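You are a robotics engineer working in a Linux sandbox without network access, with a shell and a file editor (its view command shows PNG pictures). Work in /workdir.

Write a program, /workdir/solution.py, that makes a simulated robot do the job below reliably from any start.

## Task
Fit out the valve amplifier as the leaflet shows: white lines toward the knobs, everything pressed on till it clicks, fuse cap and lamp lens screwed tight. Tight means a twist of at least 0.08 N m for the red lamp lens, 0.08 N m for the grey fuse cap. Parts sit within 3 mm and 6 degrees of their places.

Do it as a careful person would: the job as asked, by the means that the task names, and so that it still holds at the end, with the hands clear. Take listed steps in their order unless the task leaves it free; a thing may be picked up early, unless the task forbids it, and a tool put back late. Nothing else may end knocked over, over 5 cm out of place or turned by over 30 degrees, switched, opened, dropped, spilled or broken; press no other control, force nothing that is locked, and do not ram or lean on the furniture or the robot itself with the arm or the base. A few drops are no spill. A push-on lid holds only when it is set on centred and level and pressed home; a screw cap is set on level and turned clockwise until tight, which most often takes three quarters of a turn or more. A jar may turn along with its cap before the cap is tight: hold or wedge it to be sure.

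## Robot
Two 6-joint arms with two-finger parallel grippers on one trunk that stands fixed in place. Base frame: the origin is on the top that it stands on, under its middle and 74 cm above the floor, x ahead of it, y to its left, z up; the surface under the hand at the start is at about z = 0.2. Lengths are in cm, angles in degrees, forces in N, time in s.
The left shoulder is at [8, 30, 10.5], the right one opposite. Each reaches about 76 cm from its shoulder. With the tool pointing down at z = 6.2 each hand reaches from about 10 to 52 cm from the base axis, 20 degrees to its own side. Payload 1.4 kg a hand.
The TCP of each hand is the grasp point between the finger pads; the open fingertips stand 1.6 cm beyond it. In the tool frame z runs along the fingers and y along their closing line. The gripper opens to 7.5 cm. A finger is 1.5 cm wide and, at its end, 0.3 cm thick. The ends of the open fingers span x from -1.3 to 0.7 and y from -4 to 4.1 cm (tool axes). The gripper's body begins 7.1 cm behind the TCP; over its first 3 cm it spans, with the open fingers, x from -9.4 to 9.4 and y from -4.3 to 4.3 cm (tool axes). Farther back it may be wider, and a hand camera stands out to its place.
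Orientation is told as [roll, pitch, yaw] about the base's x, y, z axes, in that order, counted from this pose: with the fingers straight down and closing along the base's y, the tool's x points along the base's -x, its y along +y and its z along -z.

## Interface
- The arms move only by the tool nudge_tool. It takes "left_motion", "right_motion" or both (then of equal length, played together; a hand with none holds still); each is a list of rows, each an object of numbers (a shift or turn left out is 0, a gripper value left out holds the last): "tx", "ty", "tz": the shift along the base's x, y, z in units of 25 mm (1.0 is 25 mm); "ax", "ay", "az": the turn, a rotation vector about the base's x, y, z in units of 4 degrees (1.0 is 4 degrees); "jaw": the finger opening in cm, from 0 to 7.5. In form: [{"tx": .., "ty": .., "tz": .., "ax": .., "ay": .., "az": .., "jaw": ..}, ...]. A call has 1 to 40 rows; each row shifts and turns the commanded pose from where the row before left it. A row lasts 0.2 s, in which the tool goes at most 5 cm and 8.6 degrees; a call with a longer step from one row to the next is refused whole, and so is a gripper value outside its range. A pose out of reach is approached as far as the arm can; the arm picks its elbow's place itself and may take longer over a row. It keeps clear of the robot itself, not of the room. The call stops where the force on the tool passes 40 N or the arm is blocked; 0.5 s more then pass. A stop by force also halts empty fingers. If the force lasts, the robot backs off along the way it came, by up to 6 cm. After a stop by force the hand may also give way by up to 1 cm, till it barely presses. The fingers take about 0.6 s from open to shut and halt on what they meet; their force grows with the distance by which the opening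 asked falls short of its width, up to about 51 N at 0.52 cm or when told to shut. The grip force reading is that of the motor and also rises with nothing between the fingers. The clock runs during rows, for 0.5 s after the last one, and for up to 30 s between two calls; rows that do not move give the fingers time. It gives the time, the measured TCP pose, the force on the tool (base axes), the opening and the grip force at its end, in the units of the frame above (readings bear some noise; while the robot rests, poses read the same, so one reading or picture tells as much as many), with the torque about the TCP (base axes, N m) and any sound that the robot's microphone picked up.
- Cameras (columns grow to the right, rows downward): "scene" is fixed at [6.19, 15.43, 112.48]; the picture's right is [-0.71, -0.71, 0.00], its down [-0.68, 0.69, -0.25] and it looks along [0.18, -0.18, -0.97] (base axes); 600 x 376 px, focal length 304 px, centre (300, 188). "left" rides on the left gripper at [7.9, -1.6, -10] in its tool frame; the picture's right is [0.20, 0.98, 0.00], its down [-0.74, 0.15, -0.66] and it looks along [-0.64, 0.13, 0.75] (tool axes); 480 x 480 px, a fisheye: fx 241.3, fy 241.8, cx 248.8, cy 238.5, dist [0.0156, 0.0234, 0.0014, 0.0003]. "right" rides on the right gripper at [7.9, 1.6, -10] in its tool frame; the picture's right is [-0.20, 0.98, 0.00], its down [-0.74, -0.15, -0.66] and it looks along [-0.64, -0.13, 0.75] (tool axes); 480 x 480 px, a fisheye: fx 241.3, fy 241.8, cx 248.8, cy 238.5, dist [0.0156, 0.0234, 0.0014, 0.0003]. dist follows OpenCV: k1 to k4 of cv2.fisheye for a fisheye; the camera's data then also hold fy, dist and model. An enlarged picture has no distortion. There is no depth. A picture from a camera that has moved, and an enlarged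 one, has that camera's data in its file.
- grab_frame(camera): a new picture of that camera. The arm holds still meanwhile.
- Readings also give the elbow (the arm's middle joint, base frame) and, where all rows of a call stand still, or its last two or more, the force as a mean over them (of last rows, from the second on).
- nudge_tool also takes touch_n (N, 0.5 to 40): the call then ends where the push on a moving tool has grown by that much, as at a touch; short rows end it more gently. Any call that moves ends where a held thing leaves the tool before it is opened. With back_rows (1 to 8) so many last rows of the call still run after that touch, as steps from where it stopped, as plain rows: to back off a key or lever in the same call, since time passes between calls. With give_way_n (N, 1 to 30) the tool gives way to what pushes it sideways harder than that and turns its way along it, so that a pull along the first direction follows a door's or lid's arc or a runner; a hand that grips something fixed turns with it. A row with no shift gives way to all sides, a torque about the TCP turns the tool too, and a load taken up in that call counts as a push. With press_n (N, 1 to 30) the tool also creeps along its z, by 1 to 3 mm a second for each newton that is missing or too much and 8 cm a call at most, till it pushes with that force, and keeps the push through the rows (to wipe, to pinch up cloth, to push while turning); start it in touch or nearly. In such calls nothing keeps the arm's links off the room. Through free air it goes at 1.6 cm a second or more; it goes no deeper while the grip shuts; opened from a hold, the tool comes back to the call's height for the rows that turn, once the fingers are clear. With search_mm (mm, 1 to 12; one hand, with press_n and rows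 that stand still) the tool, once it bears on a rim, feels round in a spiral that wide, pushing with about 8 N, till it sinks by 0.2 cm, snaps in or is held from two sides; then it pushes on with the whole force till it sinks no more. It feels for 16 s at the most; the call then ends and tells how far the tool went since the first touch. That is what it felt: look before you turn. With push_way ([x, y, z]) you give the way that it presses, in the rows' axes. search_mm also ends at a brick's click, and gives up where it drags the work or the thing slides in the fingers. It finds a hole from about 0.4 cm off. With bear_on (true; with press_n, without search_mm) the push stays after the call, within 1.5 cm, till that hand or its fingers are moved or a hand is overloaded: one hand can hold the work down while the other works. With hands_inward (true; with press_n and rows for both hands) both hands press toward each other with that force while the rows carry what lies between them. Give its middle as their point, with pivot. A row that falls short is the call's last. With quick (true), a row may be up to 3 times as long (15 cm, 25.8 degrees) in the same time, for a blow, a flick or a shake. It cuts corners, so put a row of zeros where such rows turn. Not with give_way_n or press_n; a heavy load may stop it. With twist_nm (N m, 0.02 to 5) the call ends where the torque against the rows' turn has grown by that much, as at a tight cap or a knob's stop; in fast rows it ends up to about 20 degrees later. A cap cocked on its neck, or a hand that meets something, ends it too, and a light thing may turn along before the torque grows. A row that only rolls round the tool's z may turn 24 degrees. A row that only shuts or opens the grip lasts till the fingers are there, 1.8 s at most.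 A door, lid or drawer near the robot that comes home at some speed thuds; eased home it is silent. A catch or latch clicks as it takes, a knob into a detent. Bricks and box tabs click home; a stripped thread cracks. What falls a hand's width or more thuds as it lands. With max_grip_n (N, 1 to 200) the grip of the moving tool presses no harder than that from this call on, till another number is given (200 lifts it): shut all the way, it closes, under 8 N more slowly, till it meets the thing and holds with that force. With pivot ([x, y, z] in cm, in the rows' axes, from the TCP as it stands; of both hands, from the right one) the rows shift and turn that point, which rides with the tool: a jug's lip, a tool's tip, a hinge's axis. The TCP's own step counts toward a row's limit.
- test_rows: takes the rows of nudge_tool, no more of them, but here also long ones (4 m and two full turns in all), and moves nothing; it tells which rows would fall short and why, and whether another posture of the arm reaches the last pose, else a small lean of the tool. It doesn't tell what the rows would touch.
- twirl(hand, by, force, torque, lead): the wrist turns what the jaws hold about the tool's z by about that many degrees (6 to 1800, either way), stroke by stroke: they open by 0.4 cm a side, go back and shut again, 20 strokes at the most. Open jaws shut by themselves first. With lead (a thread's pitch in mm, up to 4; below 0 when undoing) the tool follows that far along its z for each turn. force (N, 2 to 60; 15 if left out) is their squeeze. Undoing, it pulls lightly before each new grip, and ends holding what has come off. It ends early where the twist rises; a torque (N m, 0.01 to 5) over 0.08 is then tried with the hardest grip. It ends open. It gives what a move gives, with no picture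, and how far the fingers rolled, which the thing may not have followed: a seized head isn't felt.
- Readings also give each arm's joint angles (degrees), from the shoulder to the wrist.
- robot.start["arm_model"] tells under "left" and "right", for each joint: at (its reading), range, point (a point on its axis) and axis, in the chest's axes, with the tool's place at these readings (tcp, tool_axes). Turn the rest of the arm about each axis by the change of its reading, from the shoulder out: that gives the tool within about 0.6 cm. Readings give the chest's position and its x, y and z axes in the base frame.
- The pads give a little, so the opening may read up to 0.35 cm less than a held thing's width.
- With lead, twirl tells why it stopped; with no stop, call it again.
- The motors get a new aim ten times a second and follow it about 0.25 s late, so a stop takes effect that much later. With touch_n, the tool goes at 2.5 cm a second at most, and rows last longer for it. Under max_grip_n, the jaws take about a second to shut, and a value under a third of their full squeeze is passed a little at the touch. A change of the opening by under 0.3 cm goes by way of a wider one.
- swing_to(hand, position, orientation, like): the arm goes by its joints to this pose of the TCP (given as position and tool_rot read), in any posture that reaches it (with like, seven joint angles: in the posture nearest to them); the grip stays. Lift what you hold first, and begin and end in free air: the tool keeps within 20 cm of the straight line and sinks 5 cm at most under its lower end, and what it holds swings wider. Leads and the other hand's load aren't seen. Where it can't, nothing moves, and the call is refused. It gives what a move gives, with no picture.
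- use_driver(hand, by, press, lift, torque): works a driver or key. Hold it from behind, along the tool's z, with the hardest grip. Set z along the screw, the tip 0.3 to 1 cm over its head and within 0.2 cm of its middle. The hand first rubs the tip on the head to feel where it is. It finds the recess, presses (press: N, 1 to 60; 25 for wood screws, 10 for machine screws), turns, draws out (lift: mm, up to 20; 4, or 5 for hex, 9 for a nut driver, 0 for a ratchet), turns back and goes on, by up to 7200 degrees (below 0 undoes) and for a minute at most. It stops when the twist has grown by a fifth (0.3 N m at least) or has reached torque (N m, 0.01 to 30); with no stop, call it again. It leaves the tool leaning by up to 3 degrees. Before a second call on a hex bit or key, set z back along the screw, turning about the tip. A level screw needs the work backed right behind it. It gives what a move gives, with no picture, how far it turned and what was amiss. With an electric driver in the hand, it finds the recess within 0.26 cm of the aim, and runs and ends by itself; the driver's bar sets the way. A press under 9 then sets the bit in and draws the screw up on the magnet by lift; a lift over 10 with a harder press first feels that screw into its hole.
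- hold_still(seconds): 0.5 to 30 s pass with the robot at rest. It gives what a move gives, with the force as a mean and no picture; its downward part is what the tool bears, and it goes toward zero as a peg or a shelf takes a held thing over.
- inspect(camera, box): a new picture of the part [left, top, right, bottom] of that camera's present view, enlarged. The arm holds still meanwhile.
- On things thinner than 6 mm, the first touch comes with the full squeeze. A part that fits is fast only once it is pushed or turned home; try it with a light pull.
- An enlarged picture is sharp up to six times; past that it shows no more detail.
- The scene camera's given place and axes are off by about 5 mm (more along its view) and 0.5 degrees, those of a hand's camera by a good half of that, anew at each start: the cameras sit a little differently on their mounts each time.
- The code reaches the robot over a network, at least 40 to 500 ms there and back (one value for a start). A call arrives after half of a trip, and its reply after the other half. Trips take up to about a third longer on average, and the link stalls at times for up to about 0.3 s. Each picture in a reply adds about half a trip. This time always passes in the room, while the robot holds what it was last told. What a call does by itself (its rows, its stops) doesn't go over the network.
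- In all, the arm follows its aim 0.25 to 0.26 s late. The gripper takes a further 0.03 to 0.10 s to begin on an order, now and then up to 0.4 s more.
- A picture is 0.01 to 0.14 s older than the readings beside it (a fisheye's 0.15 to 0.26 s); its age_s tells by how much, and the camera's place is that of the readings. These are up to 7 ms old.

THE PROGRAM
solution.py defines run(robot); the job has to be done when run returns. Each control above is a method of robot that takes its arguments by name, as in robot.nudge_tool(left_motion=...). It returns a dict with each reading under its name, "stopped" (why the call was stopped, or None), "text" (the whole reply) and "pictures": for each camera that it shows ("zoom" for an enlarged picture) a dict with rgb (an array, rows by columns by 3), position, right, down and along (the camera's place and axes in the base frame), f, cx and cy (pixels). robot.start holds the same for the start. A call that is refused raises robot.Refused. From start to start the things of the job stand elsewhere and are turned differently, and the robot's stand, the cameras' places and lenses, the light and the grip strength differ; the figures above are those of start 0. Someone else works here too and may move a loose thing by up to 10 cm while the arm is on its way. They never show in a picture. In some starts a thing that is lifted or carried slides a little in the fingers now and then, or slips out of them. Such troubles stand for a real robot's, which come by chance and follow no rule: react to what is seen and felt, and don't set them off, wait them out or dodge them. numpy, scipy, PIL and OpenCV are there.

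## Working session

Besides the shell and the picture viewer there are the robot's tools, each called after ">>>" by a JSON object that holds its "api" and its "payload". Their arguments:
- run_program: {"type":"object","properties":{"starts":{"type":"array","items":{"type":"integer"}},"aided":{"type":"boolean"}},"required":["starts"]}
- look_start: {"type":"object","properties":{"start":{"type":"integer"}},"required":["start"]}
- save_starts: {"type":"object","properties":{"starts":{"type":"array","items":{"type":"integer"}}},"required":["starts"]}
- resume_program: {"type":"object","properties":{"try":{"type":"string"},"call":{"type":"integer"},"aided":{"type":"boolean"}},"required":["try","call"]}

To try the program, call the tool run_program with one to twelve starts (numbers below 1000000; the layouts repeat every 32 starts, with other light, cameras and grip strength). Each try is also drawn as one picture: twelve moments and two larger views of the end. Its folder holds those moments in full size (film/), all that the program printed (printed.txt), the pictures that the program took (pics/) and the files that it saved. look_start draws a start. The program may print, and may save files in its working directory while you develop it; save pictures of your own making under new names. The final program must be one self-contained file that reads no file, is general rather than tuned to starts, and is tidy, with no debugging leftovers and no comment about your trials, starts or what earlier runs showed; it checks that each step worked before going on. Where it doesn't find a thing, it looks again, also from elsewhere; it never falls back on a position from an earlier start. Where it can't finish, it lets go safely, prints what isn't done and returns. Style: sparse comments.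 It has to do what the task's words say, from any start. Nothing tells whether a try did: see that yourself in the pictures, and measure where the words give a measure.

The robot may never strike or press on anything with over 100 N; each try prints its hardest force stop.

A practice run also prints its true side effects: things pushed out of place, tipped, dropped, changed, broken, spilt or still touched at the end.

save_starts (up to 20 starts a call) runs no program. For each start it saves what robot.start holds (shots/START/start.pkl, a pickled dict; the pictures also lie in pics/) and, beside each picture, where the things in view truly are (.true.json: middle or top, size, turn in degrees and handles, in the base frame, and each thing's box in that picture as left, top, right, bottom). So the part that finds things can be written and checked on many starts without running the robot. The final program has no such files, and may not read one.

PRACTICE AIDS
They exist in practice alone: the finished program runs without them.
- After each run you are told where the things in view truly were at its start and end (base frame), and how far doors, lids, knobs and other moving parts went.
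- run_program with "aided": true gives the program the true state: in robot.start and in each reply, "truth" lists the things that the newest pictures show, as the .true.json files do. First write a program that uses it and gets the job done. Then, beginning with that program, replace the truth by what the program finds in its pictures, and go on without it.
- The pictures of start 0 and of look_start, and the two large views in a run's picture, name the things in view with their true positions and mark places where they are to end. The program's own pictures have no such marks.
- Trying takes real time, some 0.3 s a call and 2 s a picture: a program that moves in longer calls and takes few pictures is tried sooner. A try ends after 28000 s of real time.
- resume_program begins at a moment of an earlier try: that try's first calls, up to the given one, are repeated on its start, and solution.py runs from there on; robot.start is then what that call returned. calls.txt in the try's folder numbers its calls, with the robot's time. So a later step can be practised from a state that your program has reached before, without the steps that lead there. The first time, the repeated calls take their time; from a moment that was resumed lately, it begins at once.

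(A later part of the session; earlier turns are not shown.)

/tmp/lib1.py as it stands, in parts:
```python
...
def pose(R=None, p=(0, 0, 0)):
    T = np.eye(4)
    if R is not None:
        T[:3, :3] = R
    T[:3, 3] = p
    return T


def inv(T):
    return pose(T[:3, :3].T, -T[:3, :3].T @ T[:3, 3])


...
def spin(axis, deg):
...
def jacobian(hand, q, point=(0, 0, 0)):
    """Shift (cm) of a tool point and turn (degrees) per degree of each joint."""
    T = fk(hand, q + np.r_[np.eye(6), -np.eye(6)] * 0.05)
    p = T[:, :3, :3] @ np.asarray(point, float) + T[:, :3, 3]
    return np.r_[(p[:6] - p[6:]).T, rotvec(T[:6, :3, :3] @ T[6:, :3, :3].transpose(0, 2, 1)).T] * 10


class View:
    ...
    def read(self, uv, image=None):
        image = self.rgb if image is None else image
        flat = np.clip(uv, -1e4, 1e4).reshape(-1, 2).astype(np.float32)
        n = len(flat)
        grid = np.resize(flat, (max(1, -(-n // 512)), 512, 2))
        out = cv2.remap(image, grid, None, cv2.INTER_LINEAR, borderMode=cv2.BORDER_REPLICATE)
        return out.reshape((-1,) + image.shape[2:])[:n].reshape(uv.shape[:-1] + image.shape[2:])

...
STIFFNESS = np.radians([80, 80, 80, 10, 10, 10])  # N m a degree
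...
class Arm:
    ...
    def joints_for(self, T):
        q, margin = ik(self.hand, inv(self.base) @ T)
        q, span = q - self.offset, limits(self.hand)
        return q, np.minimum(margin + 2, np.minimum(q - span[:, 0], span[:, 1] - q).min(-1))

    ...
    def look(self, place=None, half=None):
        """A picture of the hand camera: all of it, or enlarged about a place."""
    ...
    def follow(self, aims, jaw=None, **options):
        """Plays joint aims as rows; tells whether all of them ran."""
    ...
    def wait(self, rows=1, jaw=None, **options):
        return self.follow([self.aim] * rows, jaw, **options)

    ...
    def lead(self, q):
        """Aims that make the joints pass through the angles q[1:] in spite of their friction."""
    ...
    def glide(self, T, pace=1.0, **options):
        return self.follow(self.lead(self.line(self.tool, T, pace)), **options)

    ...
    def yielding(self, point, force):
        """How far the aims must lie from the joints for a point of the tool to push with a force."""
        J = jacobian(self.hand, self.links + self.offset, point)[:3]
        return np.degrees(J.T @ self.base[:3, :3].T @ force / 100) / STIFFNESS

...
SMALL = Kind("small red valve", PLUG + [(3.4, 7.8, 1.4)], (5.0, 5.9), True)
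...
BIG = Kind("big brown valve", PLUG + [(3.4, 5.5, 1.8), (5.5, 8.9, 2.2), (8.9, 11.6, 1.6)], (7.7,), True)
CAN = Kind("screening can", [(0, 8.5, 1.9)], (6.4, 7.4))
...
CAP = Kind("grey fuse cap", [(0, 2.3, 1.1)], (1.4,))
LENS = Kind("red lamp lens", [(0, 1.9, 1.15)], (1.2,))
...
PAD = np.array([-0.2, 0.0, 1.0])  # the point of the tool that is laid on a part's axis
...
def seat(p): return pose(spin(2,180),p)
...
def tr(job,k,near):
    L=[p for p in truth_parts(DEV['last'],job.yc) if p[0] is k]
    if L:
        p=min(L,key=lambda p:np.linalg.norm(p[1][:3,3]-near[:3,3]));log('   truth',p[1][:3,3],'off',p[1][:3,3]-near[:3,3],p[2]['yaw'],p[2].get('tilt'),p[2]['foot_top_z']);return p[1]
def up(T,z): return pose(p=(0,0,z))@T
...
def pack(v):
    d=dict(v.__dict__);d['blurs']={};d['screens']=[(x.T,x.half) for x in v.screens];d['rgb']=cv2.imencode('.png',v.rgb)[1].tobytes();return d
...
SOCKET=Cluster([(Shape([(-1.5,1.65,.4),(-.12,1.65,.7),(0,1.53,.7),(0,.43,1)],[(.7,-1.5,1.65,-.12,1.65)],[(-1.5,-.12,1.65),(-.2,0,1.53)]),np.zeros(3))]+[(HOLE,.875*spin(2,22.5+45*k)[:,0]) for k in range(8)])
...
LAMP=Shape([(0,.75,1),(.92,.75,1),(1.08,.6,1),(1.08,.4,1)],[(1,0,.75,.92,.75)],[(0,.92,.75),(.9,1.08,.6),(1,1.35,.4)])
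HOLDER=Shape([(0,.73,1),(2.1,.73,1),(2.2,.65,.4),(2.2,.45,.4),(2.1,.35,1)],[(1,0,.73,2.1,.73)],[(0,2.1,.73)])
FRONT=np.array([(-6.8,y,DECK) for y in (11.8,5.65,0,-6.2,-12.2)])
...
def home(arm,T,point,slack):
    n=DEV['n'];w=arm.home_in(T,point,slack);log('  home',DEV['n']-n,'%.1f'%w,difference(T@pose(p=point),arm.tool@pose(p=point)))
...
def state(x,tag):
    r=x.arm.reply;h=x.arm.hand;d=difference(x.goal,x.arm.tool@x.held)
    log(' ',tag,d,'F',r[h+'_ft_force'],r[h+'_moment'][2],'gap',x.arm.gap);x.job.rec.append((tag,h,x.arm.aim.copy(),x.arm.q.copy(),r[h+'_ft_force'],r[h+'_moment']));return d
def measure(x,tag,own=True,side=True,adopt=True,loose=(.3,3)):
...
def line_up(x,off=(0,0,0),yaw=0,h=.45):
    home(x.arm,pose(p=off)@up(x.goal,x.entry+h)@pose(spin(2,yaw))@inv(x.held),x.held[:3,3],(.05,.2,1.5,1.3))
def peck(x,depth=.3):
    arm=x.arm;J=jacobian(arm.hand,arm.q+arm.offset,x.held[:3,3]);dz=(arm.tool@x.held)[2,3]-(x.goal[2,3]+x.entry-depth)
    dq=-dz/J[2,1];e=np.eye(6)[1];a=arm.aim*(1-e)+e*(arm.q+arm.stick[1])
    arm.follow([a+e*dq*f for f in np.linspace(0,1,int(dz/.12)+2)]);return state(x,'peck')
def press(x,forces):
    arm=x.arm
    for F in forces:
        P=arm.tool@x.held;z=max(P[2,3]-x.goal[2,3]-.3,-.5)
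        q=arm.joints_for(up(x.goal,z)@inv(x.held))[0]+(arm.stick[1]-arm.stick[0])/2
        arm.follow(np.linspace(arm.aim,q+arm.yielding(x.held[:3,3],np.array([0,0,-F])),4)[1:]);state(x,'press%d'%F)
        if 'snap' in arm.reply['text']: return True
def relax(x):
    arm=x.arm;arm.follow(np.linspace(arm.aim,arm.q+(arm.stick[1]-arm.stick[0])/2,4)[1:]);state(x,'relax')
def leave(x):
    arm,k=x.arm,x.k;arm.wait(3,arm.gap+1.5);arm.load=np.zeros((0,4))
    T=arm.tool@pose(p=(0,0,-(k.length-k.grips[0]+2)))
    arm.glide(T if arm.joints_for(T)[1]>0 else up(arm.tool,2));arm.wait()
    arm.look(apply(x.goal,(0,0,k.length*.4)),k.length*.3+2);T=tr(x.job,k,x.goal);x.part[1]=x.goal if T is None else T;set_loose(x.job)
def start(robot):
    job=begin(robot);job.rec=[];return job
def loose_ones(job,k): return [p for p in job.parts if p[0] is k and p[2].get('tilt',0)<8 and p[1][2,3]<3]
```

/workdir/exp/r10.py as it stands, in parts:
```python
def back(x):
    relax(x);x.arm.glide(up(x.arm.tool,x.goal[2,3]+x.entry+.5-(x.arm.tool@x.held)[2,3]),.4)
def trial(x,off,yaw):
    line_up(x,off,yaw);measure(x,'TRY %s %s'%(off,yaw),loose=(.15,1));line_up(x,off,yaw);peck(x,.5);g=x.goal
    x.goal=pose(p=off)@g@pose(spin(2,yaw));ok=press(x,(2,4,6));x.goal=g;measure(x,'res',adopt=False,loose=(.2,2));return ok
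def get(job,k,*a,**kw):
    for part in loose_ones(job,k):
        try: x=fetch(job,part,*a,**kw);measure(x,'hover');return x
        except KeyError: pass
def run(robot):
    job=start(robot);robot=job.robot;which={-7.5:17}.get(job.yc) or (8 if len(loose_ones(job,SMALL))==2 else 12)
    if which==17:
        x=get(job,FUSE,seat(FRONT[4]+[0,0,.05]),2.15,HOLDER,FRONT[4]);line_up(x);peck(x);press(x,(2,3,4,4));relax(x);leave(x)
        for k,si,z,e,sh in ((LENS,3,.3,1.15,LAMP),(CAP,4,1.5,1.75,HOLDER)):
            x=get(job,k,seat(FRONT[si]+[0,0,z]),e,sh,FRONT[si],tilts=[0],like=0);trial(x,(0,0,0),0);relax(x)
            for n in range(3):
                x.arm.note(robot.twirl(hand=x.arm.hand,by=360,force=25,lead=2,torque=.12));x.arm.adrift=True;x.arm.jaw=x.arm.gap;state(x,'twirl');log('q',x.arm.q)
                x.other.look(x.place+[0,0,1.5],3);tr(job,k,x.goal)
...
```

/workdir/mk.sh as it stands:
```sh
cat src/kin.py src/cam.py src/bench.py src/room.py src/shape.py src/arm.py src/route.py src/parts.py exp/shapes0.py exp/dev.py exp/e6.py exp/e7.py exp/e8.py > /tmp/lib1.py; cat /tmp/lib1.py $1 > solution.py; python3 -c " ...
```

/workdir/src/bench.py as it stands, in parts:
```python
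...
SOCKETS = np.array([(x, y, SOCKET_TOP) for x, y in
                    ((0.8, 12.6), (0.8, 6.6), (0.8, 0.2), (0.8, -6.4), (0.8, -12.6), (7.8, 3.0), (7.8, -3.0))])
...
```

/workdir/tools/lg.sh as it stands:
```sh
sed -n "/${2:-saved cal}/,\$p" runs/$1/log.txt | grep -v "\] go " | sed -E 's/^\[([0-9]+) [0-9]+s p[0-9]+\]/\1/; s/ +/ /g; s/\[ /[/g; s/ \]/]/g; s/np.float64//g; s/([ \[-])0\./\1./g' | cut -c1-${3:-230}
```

```bash
cd /workdir; sh tools/lg.sh 017_start17 "plan red" 600 | grep -v " side (\|side target\|own target"; sh tools/lg.sh 017_start8 | grep -v " side (\| home \|side target\|own target\|relax\|press2\|press4" | sed 's/vs belief.*//'
```

```text
92 plan red lamp lens 1.5455290748830697 right ((-20.0), np.int64(0))
96 home 1 .6 [.05 -.02 .09 .08 -.56 .3]
101 home 2 .7 [-.06 .06 .03 -.72 1.22 -.06]
101 side None
102 truth [-6.9 -6.2 8.45] off [-.1 . 1.9] -40.0 3 [8.4, 10.5]
102 hover BOTH [-.13 .01 2.03 .34 -1.43 -.06] .73 vs belief [-.07 -.05 .15 1.06 -2.65 .01]
103 home 1 1.0 [.03 .04 -.01 -.11 -1.11 .05]
104 truth [-6.7 -6.2 8.05] off [.1 . 1.5] -40.0 2 [8.0, 10.0]
104 TRY (0, 0, 0) 0 BOTH [.07 .04 1.51 -.06 -1.18 .05] .75 vs belief [.04 . -.08 .05 -.07 .]
107 home 3 .6 [-.01 -.03 -.09 .15 -.77 -.13]
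108 peck [-.11 -.11 .55 -1.1 1.04 -.12] F [-.9, .2, .6] -.04 gap 2.17
109 press2 [.05 -. .28 -.83 .64 -.12] F [2.5, 1.7, 1.0] -.02 gap 2.17
110 press4 [.01 -.03 .04 -.84 .67 -.12] F [3.2, 2.5, 5.2] .0 gap 2.17
111 press6 [.02 -.02 .02 -.82 .64 -.12] F [4.1, 2.6, 8.7] -.01 gap 2.17
112 truth [-6.8 -6.2 6.65] off [-. . .1] -40.0 0 [6.6, 8.5]
112 res BOTH [-.03 -.02 -. -.89 1. -.13] .61 vs belief [-.05 . -.03 -.06 .36 -.01]
113 relax [. -.07 .04 -.87 .71 -.09] F [.7, 1.0, .4] -.03 gap 2.17
114 TEXT twirl the arm has no room for the strokes ['fingers rolled: 103.0', 'strokes: 5', 'stopped: the arm has no room for the strokes']
114 twirl [-.22 -.66 -.74 -7.08 -2.09 -122.33] F [2.7, 3.0, .3] .05 gap 2.17
114 q [26.1 .39 114.13 70.73 2.28 -117.3]
115 truth [-6.8 -6.2 6.55] off [-. . .] -137.0 0 [6.6, 8.5]
116 TEXT twirl the arm has no room for the strokes ['fingers rolled: 3.0', 'strokes: 3', 'stopped: the arm has no room for the strokes']
116 twirl [-.26 -.72 -.86 -7.65 -.2 -123.47] F [1.8, 2.2, 2.4] .0 gap 2.22
116 q [24.99 .71 114.41 70.7 3.78 -117.18]
117 truth [-6.8 -6.2 6.55] off [-. . .] -135.0 0 [6.6, 8.5]
118 TEXT twirl the twist at the wrist rose to the torque asked for ['fingers rolled: 43.0', 'strokes: 2', 'stopped: the twist at the wrist rose to the torque asked for']
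118 twirl [-.82 -.13 -.6 -5.98 2.83 -114.82] F [-1.8, -.4, .3] -.03 gap 7.46
118 q [24.41 .81 114.24 70.12 6.1 -107.79]
119 truth [-6.8 -6.2 6.55] off [-. . .] 165.0 0 [6.5, 8.4]
124 truth [-6.8 -6.2 6.55] off [-. . .] 165.0 0 [6.5, 8.4]
124 plan grey fuse cap 2.503444914053694 right ((40.0), np.int64(0))
128 home 2 .9 [-.06 .01 .13 .11 -.47 -.]
133 home 2 .9 [-.01 .02 -.08 -.68 1.66 .15]
133 side None
134 truth [18.7 -31.2 .05] off [25.5 -19. -7.7] 123.0 0 [.0, 2.3]
134 hover BOTH [.37 -.03 2.43 -.94 .79 .16] .21 vs belief [.37 -.05 .06 -.26 -.87 .02]
136 home 2 1.0 [.03 .02 .1 -.61 1.29 -.02]
137 truth [18.7 -31.2 .05] off [25.5 -19. -7.7] 123.0 0 [.0, 2.3]
137 TRY (0, 0, 0) 0 BOTH [.08 .04 2.34 -.59 1.23 -.01] .16 vs belief [.05 .02 .04 .02 -.06 .01]
138 home 1 1.0 [.04 .02 .11 -.63 1.31 -.01]
139 peck [-.05 -.03 1.09 -1.91 4.27 -.03] F [-.6, -.4, .8] .01 gap .0
140 press2 [. -.01 .81 -.51 1.04 -.01] F [3.4, 1.9, 4.0] .01 gap .0
141 press4 [-.01 -.01 .78 -.18 .28 -.01] F [3.4, 1.5, 6.2] .0 gap .0
142 press6 [.01 -.01 .75 -.17 .24 -.01] F [3.9, 2.1, 9.1] -.04 gap .0
143 truth [18.7 -31.2 .05] off [25.5 -19. -7.7] 123.0 0 [.0, 2.3]
143 res BOTH [.19 .17 .86 .32 -.06 .11] .18 vs belief [.19 .17 .1 .49 -.3 .11]
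144 relax [-.03 -.02 .78 -.19 .29 -.01] F [1.1, .4, 3.0] .01 gap .0
145 TEXT twirl the jaws are shut, and hold nothing ['fingers rolled: .0', 'strokes: 0', 'stopped: the jaws are shut, and hold nothing']
145 twirl [-.02 -.02 .78 -.18 .28 -.01] F [1.0, .1, 2.7] .03 gap .0
145 q [22.89 4.61 103.5 74.09 3.08 -1.79]
146 truth [18.7 -31.2 .05] off [25.5 -19. -7.7] 123.0 0 [.0, 2.3]
147 TEXT twirl the jaws are shut, and hold nothing ['fingers rolled: .0', 'strokes: 0', 'stopped: the jaws are shut, and hold nothing']
147 twirl [-.02 -.02 .78 -.18 .28 -.01] F [1.4, .7, 1.4] -.04 gap .0
147 q [22.89 4.61 103.5 74.09 3.08 -1.79]
148 truth [18.7 -31.2 .05] off [25.5 -19. -7.7] 123.0 0 [.0, 2.3]
149 TEXT twirl the jaws are shut, and hold nothing ['fingers rolled: .0', 'strokes: 0', 'stopped: the jaws are shut, and hold nothing']
149 twirl [-.02 -.02 .78 -.18 .28 -.01] F [1.0, .9, 1.0] .04 gap .0
149 q [22.89 4.61 103.51 74.1 3.08 -1.79]
150 truth [18.7 -31.2 .05] off [25.5 -19. -7.7] 123.0 0 [.0, 2.3]
155 truth [18.7 -31.2 .05] off [25.5 -19. -7.7] 123.0 0 [.0, 2.3]
56 saved cal
56 plan small red valve 5.946895613803848 left ((20.0), np.int64(40))
73 truth [.9 12.6 8.4] off [.1 -. 2.02] -90.0 1 [8.4, 16.3]
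73 hover BOTH [.09 -.07 2.08 -.95 .64 -.45] .43 
89 truth [. 13.8 7.2] off [-.8 1.2 .82] -55.0 22 [6.9, 15.3]
89 TRY (0, 0, 0) 45 BOTH [.01 .04 1.16 -21.1 -6.06 34.38] .43 
104 peck [.05 -.02 .84 -20.94 -5.9 35.04] F [-2.4, 2.5, .6] .0 gap 2.77
107 press6 [-.06 -.16 -.14 -1.77 1.06 -3.69] F [-12.5, 13.7, 8.3] .12 gap 2.74
109 truth [.9 12.6 6.4] off [.1 -. .02] -49.0 1 [6.3, 14.2]
109 res BOTH [.1 -.09 -.11 -1.09 .67 40.86] .36 
```

```bash
cd /workdir; sh tools/lg.sh 017_start12 | grep -v " side (\| home \|side target\|own target\|relax\|press4" | sed 's/vs belief.*//'; grep "go left\|home" runs/017_start8/log.txt | tail -7; grep -A3 "^114\|^118" runs/017_start17/calls.txt | cut -c1-200
```

```text
56 saved cal
56 plan big brown valve 1.1455384775511344 left ((-40.0), np.int64(25))
70 truth [.8 .2 8.2] off [-. . 1.82] -90.0 1 [8.2, 19.9]
70 hover BOTH [-.07 .08 1.92 .7 1.19 .85] .45 
76 truth [1.3 .1 8.2] off [.5 -.1 1.82] -91.0 1 [8.1, 19.8]
76 TRY (0.4, 0, 0) 0 BOTH [.52 . 1.88 .95 -.12 -.02] .49 
81 peck [.37 .03 1.38 1.26 .59 .76] F [-1.9, 2.3, 3.1] .0 gap 4.2
82 press2 [-.01 .01 1.39 .58 -.04 .76] F [3.2, -3.5, 7.7] .08 gap 4.2
84 press6 [-. .03 1.31 .36 -.19 .71] F [2.4, -2.7, 9.5] .09 gap 4.2
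86 truth [1.2 .2 7.7] off [.4 . 1.32] -91.0 0 [7.7, 19.4]
86 res BOTH [.38 -.02 1.47 .38 -.34 .7] .51 
93 truth [.8 .5 8.2] off [-. .3 1.82] -91.0 1 [8.1, 19.8]
93 TRY (0, .3, 0) 0 BOTH [-.04 .33 1.9 .78 .35 .51] .50 
94 peck [-.01 .31 1.39 1.23 .76 .52] F [-3.1, 3.4, .8] .04 gap 4.2
95 TEXT nudge_tool None ['heard: snap']
95 press2 [.05 -.17 .13 .99 .8 .43] F [3.6, -6.4, 4.0] .17 gap 4.2
97 truth [.8 .2 6.4] off [-. . .02] -91.0 0 [6.4, 18.0]
97 res BOTH [-. -.02 -.04 -.37 .51 .54] .50 
102 truth [.8 .2 6.4] off [-. . .02] -91.0 0 [6.4, 18.0]
102 plan blue capacitor .6896823829809234 left ((-20.0), np.int64(20))
116 truth [-3.3 23. 2.35] off [-.1 . 1.75] -89.0 2 [2.3, 11.4]
116 hover BOTH [-.17 .17 1.92 1.74 .8 .72] .62 
122 truth [-2.9 22.8 2.35] off [.3 -.2 1.75] -89.0 1 [2.3, 11.3]
122 TRY (0.3, 0, 0) 0 BOTH [.3 -.05 1.88 1.5 .1 .53] .63 
125 peck [-.17 .17 .5 2.67 3. .17] F [-.6, .6, -.9] .0 gap 3.41
126 press2 [-.52 .15 .12 1.25 1.62 .42] F [2.3, -2.4, 3.0] .08 gap 3.41
128 press6 [-.53 .13 .02 .98 .96 .4] F [1.0, -.4, 9.6] .05 gap 3.41
130 truth [-3.3 23.1 .55] off [-.1 .1 -.05] -89.0 1 [.5, 9.5]
130 res BOTH [-.07 .12 -.2 .73 1.89 1.34] .44 
137 truth [-3.1 23.1 2.25] off [.1 .1 1.65] -90.0 1 [2.2, 11.2]
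137 TRY (0, .2, 0) 0 BOTH [.09 .18 1.81 .95 .11 -.36] .62 
139 peck [-.19 .29 1.1 1.51 1.76 -.33] F [-4.7, .7, 2.7] .0 gap 3.41
140 press2 [-.2 .07 1.11 .93 .61 -.28] F [2.4, -2.9, 5.3] .09 gap 3.41
142 press6 [-.23 .08 1.09 .77 .47 -.23] F [2.0, -1.1, 8.5] .04 gap 3.41
144 truth [-3.3 23.2 1.65] off [-.1 .2 1.05] -90.0 1 [1.6, 10.6]
144 res BOTH [-.16 .26 1.15 .82 .14 -.47] .62 
151 truth [-3.2 23. 2.35] off [. . 1.75] -90.0 1 [2.3, 11.2]
151 TRY (0, 0, 0) 0 BOTH [.27 .06 2.03 .46 -.38 1.57] .45 
155 peck [-.23 .04 1.24 1.38 1.63 .45] F [-4.5, 2.5, 4.2] .01 gap 3.41
156 press2 [-.24 .05 1.3 1.02 .61 .45] F [1.9, -1.2, 6.3] .06 gap 3.41
158 press6 [-.24 .06 1.27 .68 .5 .55] F [1.5, -.6, 7.8] .01 gap 3.41
160 truth [-3.6 23. 1.65] off [-.4 . 1.05] -91.0 1 [1.6, 10.6]
160 res BOTH [.11 .09 1.34 1.03 .53 2.61] .44 
165 truth [1.33 27.64 3.7] off [4.53 4.64 3.1] -93.0 90 [1.7, 5.6]
[53 70s p18] go left [-73.89  -5.9  109.14  35.41  28.49 -81.06] 2 cpu 0.00
[56 72s p19] go left [  4.64  42.06  55.38  78.09 -40.29 -85.91] 3 cpu 0.03
[63 83s p19]   home 5 0.8 [ 0.01 -0.02  0.12 -0.22  0.49 -0.42]
[65 86s p19] go left [-46.38   2.27  98.99  56.56  35.26  61.04] 4 cpu 0.03
[69 94s p19]   home 3 0.6 [ 0.12 -0.    0.04  0.01  0.95  0.16]
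[87 115s p21]   home 14 15.0 [  0.04   0.02  -0.66 -17.56 -14.04 -10.24]
[103 129s p23]   home 14 14.6 [ -0.02   0.06  -0.61 -17.08 -13.61  -9.44]
114 193.4 s twirl
115 193.5 s inspect
116 218.8 s twirl
117 218.9 s inspect
118 287.8 s twirl
119 287.9 s inspect
120 288.8 s swing_to
121 290.0 s nudge_tool
```

```bash
cd /workdir; python3 - <<'E'
s=open('exp/r10.py').read()
s=s[:s.index('def run(')]+'''def about(p,a): return pose(p=p)@pose(spin(2,a))@pose(p=-p)
def sweep(x,T0,a,b,F=0):
    arm=x.arm;q,m=arm.joints_for(np.array([about(x.place,t)@T0 for t in np.linspace(a,b,int(abs(a-b)/6)+2)]));assert m.min()>0,m
    arm.follow([t+np.degrees(jacobian(arm.hand,u,x.held[:3,3])[2]*-F/100)/STIFFNESS for t,u in zip(arm.lead(q),q[1:])])
def run(robot):
    job=start(robot);robot=job.robot;which={-7.5:17}.get(job.yc) or (8 if len(loose_ones(job,SMALL))==2 else 12)
    if which==12:
        for k,si,z,e,sh in ((LENS,3,.35,1.1,LAMP),(CAP,4,1.5,.8,HOLDER)):
            x=get(job,k,seat(FRONT[si]+[0,0,z]),e,sh,FRONT[si],tilts=[25],like=25);trial(x,(0,0,0),0);press(x,(3,3));relax(x);arm=x.arm;T0=arm.tool;a=0
            for n in range(10):
                sweep(x,T0,a,-37,2);state(x,'turned');arm.wait(2,arm.gap+1.6);sweep(x,T0,-37,38);a=38;home(arm,about(x.place,38)@T0,PAD,(.12,.15,2,2))
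                v=arm.look(x.goal[:3,3]+[0,0,1],2);job.data.append((k.name,'stroke',pack(v),tr(job,k,x.goal),arm.tool,arm.gap))
                if n<9: arm.wait(4,0,max_grip_n=(10,10,10,10,10,10,20,200,200)[n])
            pickle.dump((job.data,job.rec),open('data.pkl','wb'));leave(x)
    if which==17:
        x=get(job,BIG,seat(SOCKETS[3]-[0,0,1.37]),1.37,SOCKET,SOCKETS[3])
        for yaw in (30,20,14,10,7,0):
            if trial(x,(0,0,0),yaw): break
            back(x)
        relax(x);q=x.arm.q.copy()
        for F in (3,6,9,12,15,18):
            x.arm.follow([q+x.arm.yielding(x.held[:3,3],np.array([0,0,F]))]);d=state(x,'pull%d'%F)
            if d[2]>.5: break
        measure(x,'pulled',adopt=False)
    if which==8:
        x=get(job,SMALL,seat(SOCKETS[0]-[0,0,1.37]),1.37,SOCKET,SOCKETS[0]);trial(x,(0,0,0),0)
        relax(x);leave(x)
        x=get(job,CAN,seat(SOCKETS[0]-[0,0,1.45]),7.9,SMALL.shape,SOCKETS[0]-[0,0,1.37]);line_up(x);measure(x,'lined');line_up(x);peck(x,1)
        for z in (5,3.5,2.5,1.8,1): x.arm.glide(up(x.goal,z)@inv(x.held),.4);state(x,'down%g'%z)
        measure(x,'low',adopt=False);press(x,(2,4,6,8,11,14));relax(x);measure(x,'end',adopt=False);leave(x)
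'''
open('exp/r11.py','w').write(s)
E
sh mk.sh exp/r11.py
```

```text
(no output)
```

>>> {"api": "run_program", "payload": {"starts": [8,17,12], "aided": true}}

```text
start 8: the program ran to its end; ended at 162 s after 124 calls; force stops 0; side effects: none; picture: runs/018_start8/film.png
truly, at the start (base frame, cm): white cartridge fuse middle [25.4, 20.5, 1.8], turned 90.0 degrees; blue can capacitor middle [12.7, 11.2, 4.5], turned 15.0 degrees; blue can capacitor middle [31.8, 20.5, 5.0], turned -72.0 degrees; small red valve middle [53.2, 22.1, 3.9], turned 167.0 degrees; small red valve middle [35.2, 34.2, 4.1], turned -101.0 degrees; screening can middle [21.8, -31.7, 4.4], turned 157.0 degrees; screening can middle [59.6, -30.3, 4.3], turned -30.0 degrees; big brown valve middle [44.6, 26.9, 6.4], turned -78.0 degrees; big brown valve middle [43.2, 34.5, 2.5], turned 165.0 degrees; tall black valve middle [28.1, 38.1, 1.8], turned -7.0 degrees; grey fuse cap middle [18.5, -10.5, 1.2], turned 7.0 degrees; red lamp lens middle [18.8, -20.9, 1.0], turned -13.0 degrees; big cream knob middle [29.1, -22.5, 1.2], turned 124.0 degrees; small black knob middle [39.7, -30.6, 1.2], turned 111.0 degrees; small black knob middle [11.2, -12.3, 1.0], turned -180.0 degrees; clamp bridge middle [39.1, 44.5, 0.6], turned -94.0 degrees
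truly, at the end (base frame, cm): white cartridge fuse middle [25.4, 20.5, 1.8], turned 90.0 degrees; blue can capacitor middle [12.7, 11.2, 4.5], turned 15.0 degrees; blue can capacitor middle [31.8, 20.5, 5.0], turned -72.0 degrees; small red valve middle [35.2, 34.2, 4.1], turned -101.0 degrees; screening can middle [35.8, 10.1, 10.5], turned -160.0 degrees; screening can middle [59.6, -30.3, 4.3], turned -30.0 degrees; big brown valve middle [44.6, 26.9, 6.4], turned -78.0 degrees; big brown valve middle [43.2, 34.5, 2.5], turned 165.0 degrees; tall black valve middle [28.1, 38.1, 1.8], turned -7.0 degrees; grey fuse cap middle [18.5, -10.5, 1.2], turned 7.0 degrees; red lamp lens middle [18.8, -20.9, 1.0], turned -13.0 degrees; big cream knob middle [29.1, -22.5, 1.2], turned 124.0 degrees; small black knob middle [39.7, -30.6, 1.2], turned 111.0 degrees; small black knob middle [11.2, -12.3, 1.0], turned -180.0 degrees; amplifier chassis middle [35.0, -2.5, 6.6], turned -90.0 degrees; leaflet middle [61.6, -2.5, 20.4], turned -90.0 degrees

start 17: the program ran to its end; ended at 196 s after 167 calls; force stops 0; side effects: amp out1 is still touched; picture: runs/018_start17/film.png
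truly, at the start (base frame, cm): white cartridge fuse middle [25.4, 15.5, 1.8], turned 90.0 degrees; blue can capacitor middle [46.6, 30.6, 1.9], turned 35.0 degrees; blue can capacitor middle [16.6, 20.5, 4.5], turned 63.0 degrees; small red valve middle [31.8, 30.5, 4.1], turned 120.0 degrees; small red valve middle [14.2, -5.4, 3.9], turned -78.0 degrees; screening can middle [22.4, -43.3, 4.4], turned 85.0 degrees; screening can middle [51.4, -34.5, 4.4], turned 91.0 degrees; big brown valve middle [44.7, 22.0, 6.4], turned -80.0 degrees; big brown valve middle [12.9, 9.3, 2.0], turned 48.0 degrees; tall black valve middle [44.6, 15.5, 5.6], turned -106.0 degrees; grey fuse cap middle [49.6, -41.7, 1.3], turned 110.0 degrees; red lamp lens middle [19.2, -34.7, 1.0], turned -36.0 degrees; big cream knob middle [30.0, -36.6, 1.2], turned -109.0 degrees; small black knob middle [32.3, -29.0, 1.2], turned -71.0 degrees; small black knob middle [15.4, -13.2, 1.0], turned 122.0 degrees; clamp bridge middle [38.9, 38.3, 0.6], turned -99.0 degrees
truly, at the end (base frame, cm): blue can capacitor middle [46.6, 30.6, 1.9], turned 35.0 degrees; blue can capacitor middle [16.6, 20.5, 4.5], turned 63.0 degrees; small red valve middle [31.8, 30.5, 4.1], turned 120.0 degrees; small red valve middle [14.2, -5.4, 3.9], turned -78.0 degrees; screening can middle [22.4, -43.3, 4.4], turned 85.0 degrees; screening can middle [51.4, -34.5, 4.4], turned 91.0 degrees; big brown valve middle [36.1, -14.3, 14.2], turned -75.0 degrees; big brown valve middle [12.9, 9.3, 2.0], turned 48.0 degrees; tall black valve middle [44.6, 15.5, 5.6], turned -106.0 degrees; grey fuse cap middle [49.6, -41.7, 1.3], turned 110.0 degrees; red lamp lens middle [19.2, -34.7, 1.0], turned -36.0 degrees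; big cream knob middle [30.0, -36.6, 1.2], turned -109.0 degrees; small black knob middle [32.3, -29.0, 1.2], turned -71.0 degrees; small black knob middle [15.4, -13.2, 1.0], turned 122.0 degrees; amplifier chassis middle [35.0, -7.5, 6.6], turned -90.0 degrees; leaflet middle [61.6, -7.5, 20.4], turned -90.0 degrees

start 12: the program crashed; ended at 375 s after 241 calls; force stops 0; side effects: none; picture: runs/018_start12/film.png
truly, at the start (base frame, cm): white cartridge fuse middle [25.4, 20.5, 1.8], turned 90.0 degrees; blue can capacitor middle [18.2, 10.6, 4.5], turned -76.0 degrees; blue can capacitor middle [25.3, 31.8, 4.6], turned -135.0 degrees; small red valve middle [42.3, 35.1, 1.6], turned -179.0 degrees; small red valve middle [31.7, 36.1, 4.1], turned -167.0 degrees; screening can middle [41.3, -45.3, 4.3], turned -162.0 degrees; screening can middle [27.3, -26.3, 4.4], turned 73.0 degrees; big brown valve middle [8.9, 13.9, 2.0], turned -127.0 degrees; big brown valve middle [38.2, 20.5, 6.4], turned -99.0 degrees; tall black valve middle [54.2, 25.9, 1.6], turned 77.0 degrees; grey fuse cap middle [40.0, -22.8, 1.3], turned -146.0 degrees; red lamp lens middle [11.7, 0.1, 1.0], turned 148.0 degrees; big cream knob middle [40.1, -31.5, 1.2], turned -179.0 degrees; small black knob middle [20.2, -24.8, 1.2], turned -178.0 degrees; small black knob middle [35.0, -25.6, 1.2], turned -47.0 degrees; white disc clamp middle [32.0, 42.0, 1.0], turned 90.0 degrees
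truly, at the end (base frame, cm): blue can capacitor middle [18.2, 10.6, 4.5], turned -76.0 degrees; blue can capacitor middle [25.3, 31.8, 4.6], turned -135.0 degrees; small red valve middle [42.3, 35.1, 1.6], turned -179.0 degrees; small red valve middle [31.7, 36.1, 4.1], turned -167.0 degrees; screening can middle [41.3, -45.3, 4.3], turned -162.0 degrees; screening can middle [27.3, -26.3, 4.4], turned 73.0 degrees; big brown valve middle [8.9, 13.9, 2.0], turned -127.0 degrees; big brown valve middle [38.2, 20.5, 6.4], turned -99.0 degrees; tall black valve middle [54.2, 25.9, 1.6], turned 77.0 degrees; grey fuse cap middle [40.0, -22.8, 1.3], turned -146.0 degrees; red lamp lens middle [28.2, -8.7, 7.3], turned 132.0 degrees; big cream knob middle [40.1, -31.5, 1.2], turned -179.0 degrees; small black knob middle [20.2, -24.8, 1.2], turned -178.0 degrees; small black knob middle [35.0, -25.6, 1.2], turned -47.0 degrees; amplifier chassis middle [35.0, -2.5, 6.6], turned -90.0 degrees; leaflet middle [61.6, -2.5, 20.4], turned -90.0 degrees
Traceback (most recent call last):
  File "solution.py", line 1231, in run
    x=get(job,k,seat(FRONT[si]+[0,0,z]),e,sh,FRONT[si],tilts=[25],like=25);trial(x,(0,0,0),0);press(x,(3,3));relax(x);arm=x.arm;T0=arm.tool;a=0
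                                                                           ~~~~~^^^^^^^^^^^^^
  File "solution.py", line 1217, in trial
    line_up(x,off,yaw);measure(x,'TRY %s %s'%(off,yaw),loose=(.15,1));line_up(x,off,yaw);peck(x,.5);g=x.goal
    ~~~~~~~^^^^^^^^^^^
  File "solution.py", line 1191, in line_up
    home(x.arm,pose(p=off)@up(x.goal,x.entry+h)@pose(spin(2,yaw))@inv(x.held),x.held[:3,3],(.05,.2,1.5,1.3))
         ^^^^^
AttributeError: 'NoneType' object has no attribute 'arm'
```

```bash
cd /workdir; F=" side (\| home \|side target\|own target\|relax\|press4"; sh tools/lg.sh 018_start12 | grep -v "$F"| sed 's/vs belief.*//'; sh tools/lg.sh 018_start17 | grep -v "$F\|press2\|BOTH\|peck" | sed 's/vs belief.*//';  sh tools/lg.sh 018_start8 "plan scr"
```

```text
56 saved cal
56 plan red lamp lens 1.0911667445409696 right ((-160.0), np.int64(25))
70 truth [-6.9 -6. 8.35] off [-.1 .2 1.75] 110.0 1 [8.3, 10.2]
70 hover BOTH [-.12 .17 1.74 -1.35 -.27 .26] .56 
75 truth [-6.7 -6.1 8.25] off [.1 .1 1.65] 110.0 1 [8.2, 10.1]
75 TRY (0, 0, 0) 0 BOTH [.06 .07 1.63 -1.74 -.26 -.1] .55 
79 peck [-. -.11 .49 -3.11 1.1 -.23] F [-2.6, -.4, -.2] .01 gap 2.17
80 press2 [. -.04 .05 -1.81 .22 -.22] F [2.0, 4.1, 3.1] -.02 gap 2.17
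82 press6 [-.03 -.06 -.07 -.98 -.38 -.22] F [-.4, 3.0, 7.2] -.06 gap 2.17
84 truth [-6.8 -6.2 6.65] off [-. . .05] 110.0 1 [6.6, 8.5]
84 res BOTH [-.13 -.14 -. -1.13 .82 -.22] .54 
85 press3 [-.01 -.03 -.06 -.82 -.33 -.24] F [-.7, 1.1, 6.5] -.04 gap 2.17
86 press3 [-. -.02 -.05 -.8 -.35 -.24] F [.9, 1.5, 4.7] -.02 gap 2.18
88 turned [.01 .02 -.04 -1.17 -.41 -35.23] F [-2.4, -2.2, .1] .04 gap 2.18
92 truth [-6.8 -6.2 6.55] off [-. . -.05] 74.0 0 [6.6, 8.5]
94 turned [. .05 -.19 -.87 -.07 -35.76] F [-.1, -3.4, .3] .09 gap 2.2
98 truth [-6.8 -6.2 6.55] off [-. . -.05] -1.0 0 [6.6, 8.5]
100 turned [.06 .07 -.05 -.93 -.47 -35.86] F [-1.8, -2.8, 1.4] .07 gap 2.24
104 truth [-6.8 -6.2 6.55] off [-. . -.05] -76.0 0 [6.5, 8.4]
106 turned [.1 .08 .05 -.71 -.77 -35.68] F [-1.3, -4.6, 2.1] .08 gap 2.26
107 TEXT nudge_tool None ["right hand out of reach, approached as far as the arm can: row 1 (row 1: the arm can't take that pose from this posture; short by .0 cm and 3.0 degrees)"]
123 truth [-6.8 -6.2 6.55] off [-. . -.05] -150.0 0 [6.5, 8.4]
125 turned [-.21 .04 -.4 .05 -.46 -35.39] F [-1.3, -2.3, 2.4] .08 gap 2.26
126 TEXT nudge_tool None ["right hand out of reach, approached as far as the arm can: row 1 (row 1: the arm can't take that pose from this posture; short by .0 cm and 4.0 degrees)"]
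142 truth [-6.8 -6.2 6.45] off [-. . -.15] 137.0 0 [6.5, 8.4]
144 turned [-.38 .01 -.64 .03 -.15 -35.21] F [-1.3, -1.5, .8] .11 gap 2.25
161 truth [-6.8 -6.2 6.45] off [-. . -.15] 62.0 0 [6.4, 8.3]
163 turned [-.5 .01 -.75 .05 .24 -35.29] F [-2.2, -2.6, 1.8] .09 gap 2.23
180 truth [-6.8 -6.2 6.45] off [-. . -.15] -10.0 0 [6.4, 8.3]
182 turned [-.44 .01 -.73 -.15 -.01 -35.6] F [-1.5, -1.6, 2.0] .07 gap 2.17
199 truth [-6.8 -6.2 6.35] off [-. . -.25] -82.0 0 [6.4, 8.3]
201 turned [-.49 .04 -.76 -.51 -.83 -34.57] F [-2.6, -1.3, .5] .09 gap 2.19
218 truth [-6.8 -6.2 6.35] off [-. . -.25] -155.0 0 [6.4, 8.3]
220 turned [-.5 .01 -.7 -.05 -.43 -34.6] F [-2.0, -1.1, 1.4] .13 gap 2.14
237 truth [-6.8 -6.2 6.35] off [-. . -.25] 132.0 0 [6.3, 8.2]
241 truth [-6.8 -6.2 6.35] off [-. . -.25] 132.0 0 [6.3, 8.2]
241 plan grey fuse cap 1000.0397622265667 left ((-180.0), np.int64(25))
56 saved cal
56 plan big brown valve 2.2396336152864658 left ((-50.0), np.int64(35))
70 truth [.9 -6.5 8.6] off [.1 -.1 2.22] -90.0 0 [8.6, 20.2]
86 truth [1.3 -5.8 8.] off [.5 .6 1.62] -60.0 8 [7.7, 20.0]
104 press6 [-.05 .06 .7 -.63 .68 -.71] F [-1.8, 4.4, 2.2] -.04 gap 4.23
106 truth [.9 -6.3 7.2] off [.1 .1 .82] -60.0 1 [7.1, 18.9]
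119 truth [.8 -6.6 8.2] off [-. -.2 1.82] -69.0 2 [8.1, 19.9]
137 press6 [-.02 .1 -.11 .53 -.65 .11] F [2.5, -4.9, 7.9] .05 gap 4.23
139 truth [.8 -6.3 6.4] off [-. .1 .02] -69.0 0 [6.3, 18.0]
150 truth [.6 -6.5 8.1] off [-.2 -.1 1.72] -74.0 1 [8.0, 19.8]
158 TEXT nudge_tool None ['heard: snap']
160 truth [.8 -6.4 6.4] off [-. . .02] -75.0 0 [6.4, 18.0]
162 pull3 [.1 -.02 .05 .1 -.56 14.45] F [-.3, -.6, -3.8] .21 gap 4.23
163 pull6 [.17 -.02 .15 .03 -.71 14.54] F [-.1, -1.7, -4.0] .18 gap 4.23
164 pull9 [.22 -.04 .23 -.06 -.81 14.59] F [.6, -1.2, -7.3] .18 gap 4.23
165 TEXT nudge_tool stopped in row 1 (left hand): the arm was blocked; the commanded pose is now the measured one ['heard: pop', 'stops so far: 1', 'stopped in row 1 (left hand): the arm was blocked; the commanded pose is now the 
165 pull12 [.76 -1.01 2.1 -2.88 -2. 14.56] F [-.4, 2.6, -1.4] .02 gap 4.23
167 truth [1.1 -6.9 8.4] off [.3 -.5 2.02] -75.0 1 [8.4, 20.1]
84 plan screening can 3.2272374304202938 left ((40.0), np.int64(50))
90 home 3 1.2 [.08 .02 -.18 -.04 .02 .26]
95 home 2 .8 [-.1 .07 .19 .1 .09 -.01]
95 side (array([29.92, -5.01, 126.91, 15.16, 26.61, -84.29]), (2.1978149987102906), array([-.54, -.69, .49]), (19.996428732806823))
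99 truth [.7 12.6 15.45] off [-.1 . 9.15] -160.0 1 [15.5, 24.0]
99 own target [.01 .04 .] .41 part [-.11 .01 9.11 .08 .61 -.01] .67 False
99 side target [.09 -.04 .1] .56 part [-.02 .07 9.11 -.11 -.91 -.01] .72 False
99 hover BOTH [-.08 . 9.14 -.32 -.57 -.01] .68 vs belief [.02 -.06 .35 -.42 -.65 -.]
102 home 3 1.1 [-.05 .03 -.14 .68 .61 -.05]
104 truth [.8 12.6 14.55] off [-. . 8.25] -160.0 1 [14.5, 23.1]
104 own target [.02 .04 .04] .48 part [-.08 .03 8.15 .91 1.5 -.04] .69 False
104 side target [.16 -.02 .08] .55 part [-.03 .05 8.22 .93 .25 -.05] .77 False
104 lined BOTH [-.06 .03 8.18 .66 .63 -.05] .71 vs belief [-.01 . -.02 -.02 .02 -.]
105 home 1 1.1 [.01 .05 -.07 .63 .49 -.01]
106 peck [.16 -.04 6.59 2.31 2.8 .01] F [-1.1, .9, -.8] -.01 gap 3.82
107 down5 [-.22 .2 4.61 .56 .73 .09] F [1.3, -2.7, 1.6] .02 gap 3.82
108 down3.5 [-.15 .11 3.23 .3 .5 .02] F [1.7, -2.9, 1.2] .06 gap 3.82
109 down2.5 [-.14 .11 2.34 .19 .43 .07] F [1.9, -2.5, 1.2] .01 gap 3.82
110 down1.8 [-.11 .09 1.63 .09 .29 .07] F [2.9, -1.7, 1.2] .03 gap 3.82
111 down1 [-.08 .06 .91 .16 .07 .09] F [.7, -.3, 1.7] -.06 gap 3.82
113 truth [.8 12.6 7.25] off [-. . .95] -160.0 0 [7.2, 15.7]
113 own target [. . .] .0 part [-.09 .1 .92 .47 .99 .09] .72 False
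113 side target [. . .] .0 part [.22 -.04 1.2 -.56 .44 .1] .83 False
113 low BOTH [.27 .02 .75 .8 -.79 .11] .50 vs belief [.34 -.04 -.15 .65 -.86 .01]
114 press2 [-.08 .06 .86 .16 .08 .09] F [.7, -.6, 2.4] -.02 gap 3.82
115 press4 [-.13 .07 .6 .17 .15 .05] F [1.8, -1.7, 1.9] .05 gap 3.82
116 press6 [-.19 .11 .19 .33 .42 .01] F [2.2, -2.4, 3.4] .06 gap 3.82
117 TEXT nudge_tool None ['heard: snap']
117 press8 [-.2 .04 -.2 .31 .59 -.12] F [.0, -1.2, 8.3] .07 gap 3.82
118 relax [-.09 -.03 -.06 .17 .37 -.11] F [-1.9, 1.8, .6] .0 gap 3.82
120 truth [.8 12.6 6.25] off [-. . -.05] -160.0 0 [6.3, 14.8]
120 own target [. . .] .0 part [-.03 -.02 .08 .13 .39 -.11] .58 False
120 side target [. . .] .0 part [.42 -.02 .33 .84 -1.21 -.1] .62 False
120 end BOTH [.35 -.11 -.13 .42 -.99 -.09] .40 vs belief [.44 -.07 -.07 .25 -1.36 .01]
124 truth [.8 12.6 6.25] off [-. . -.05] -160.0 0 [6.3, 14.8]
```

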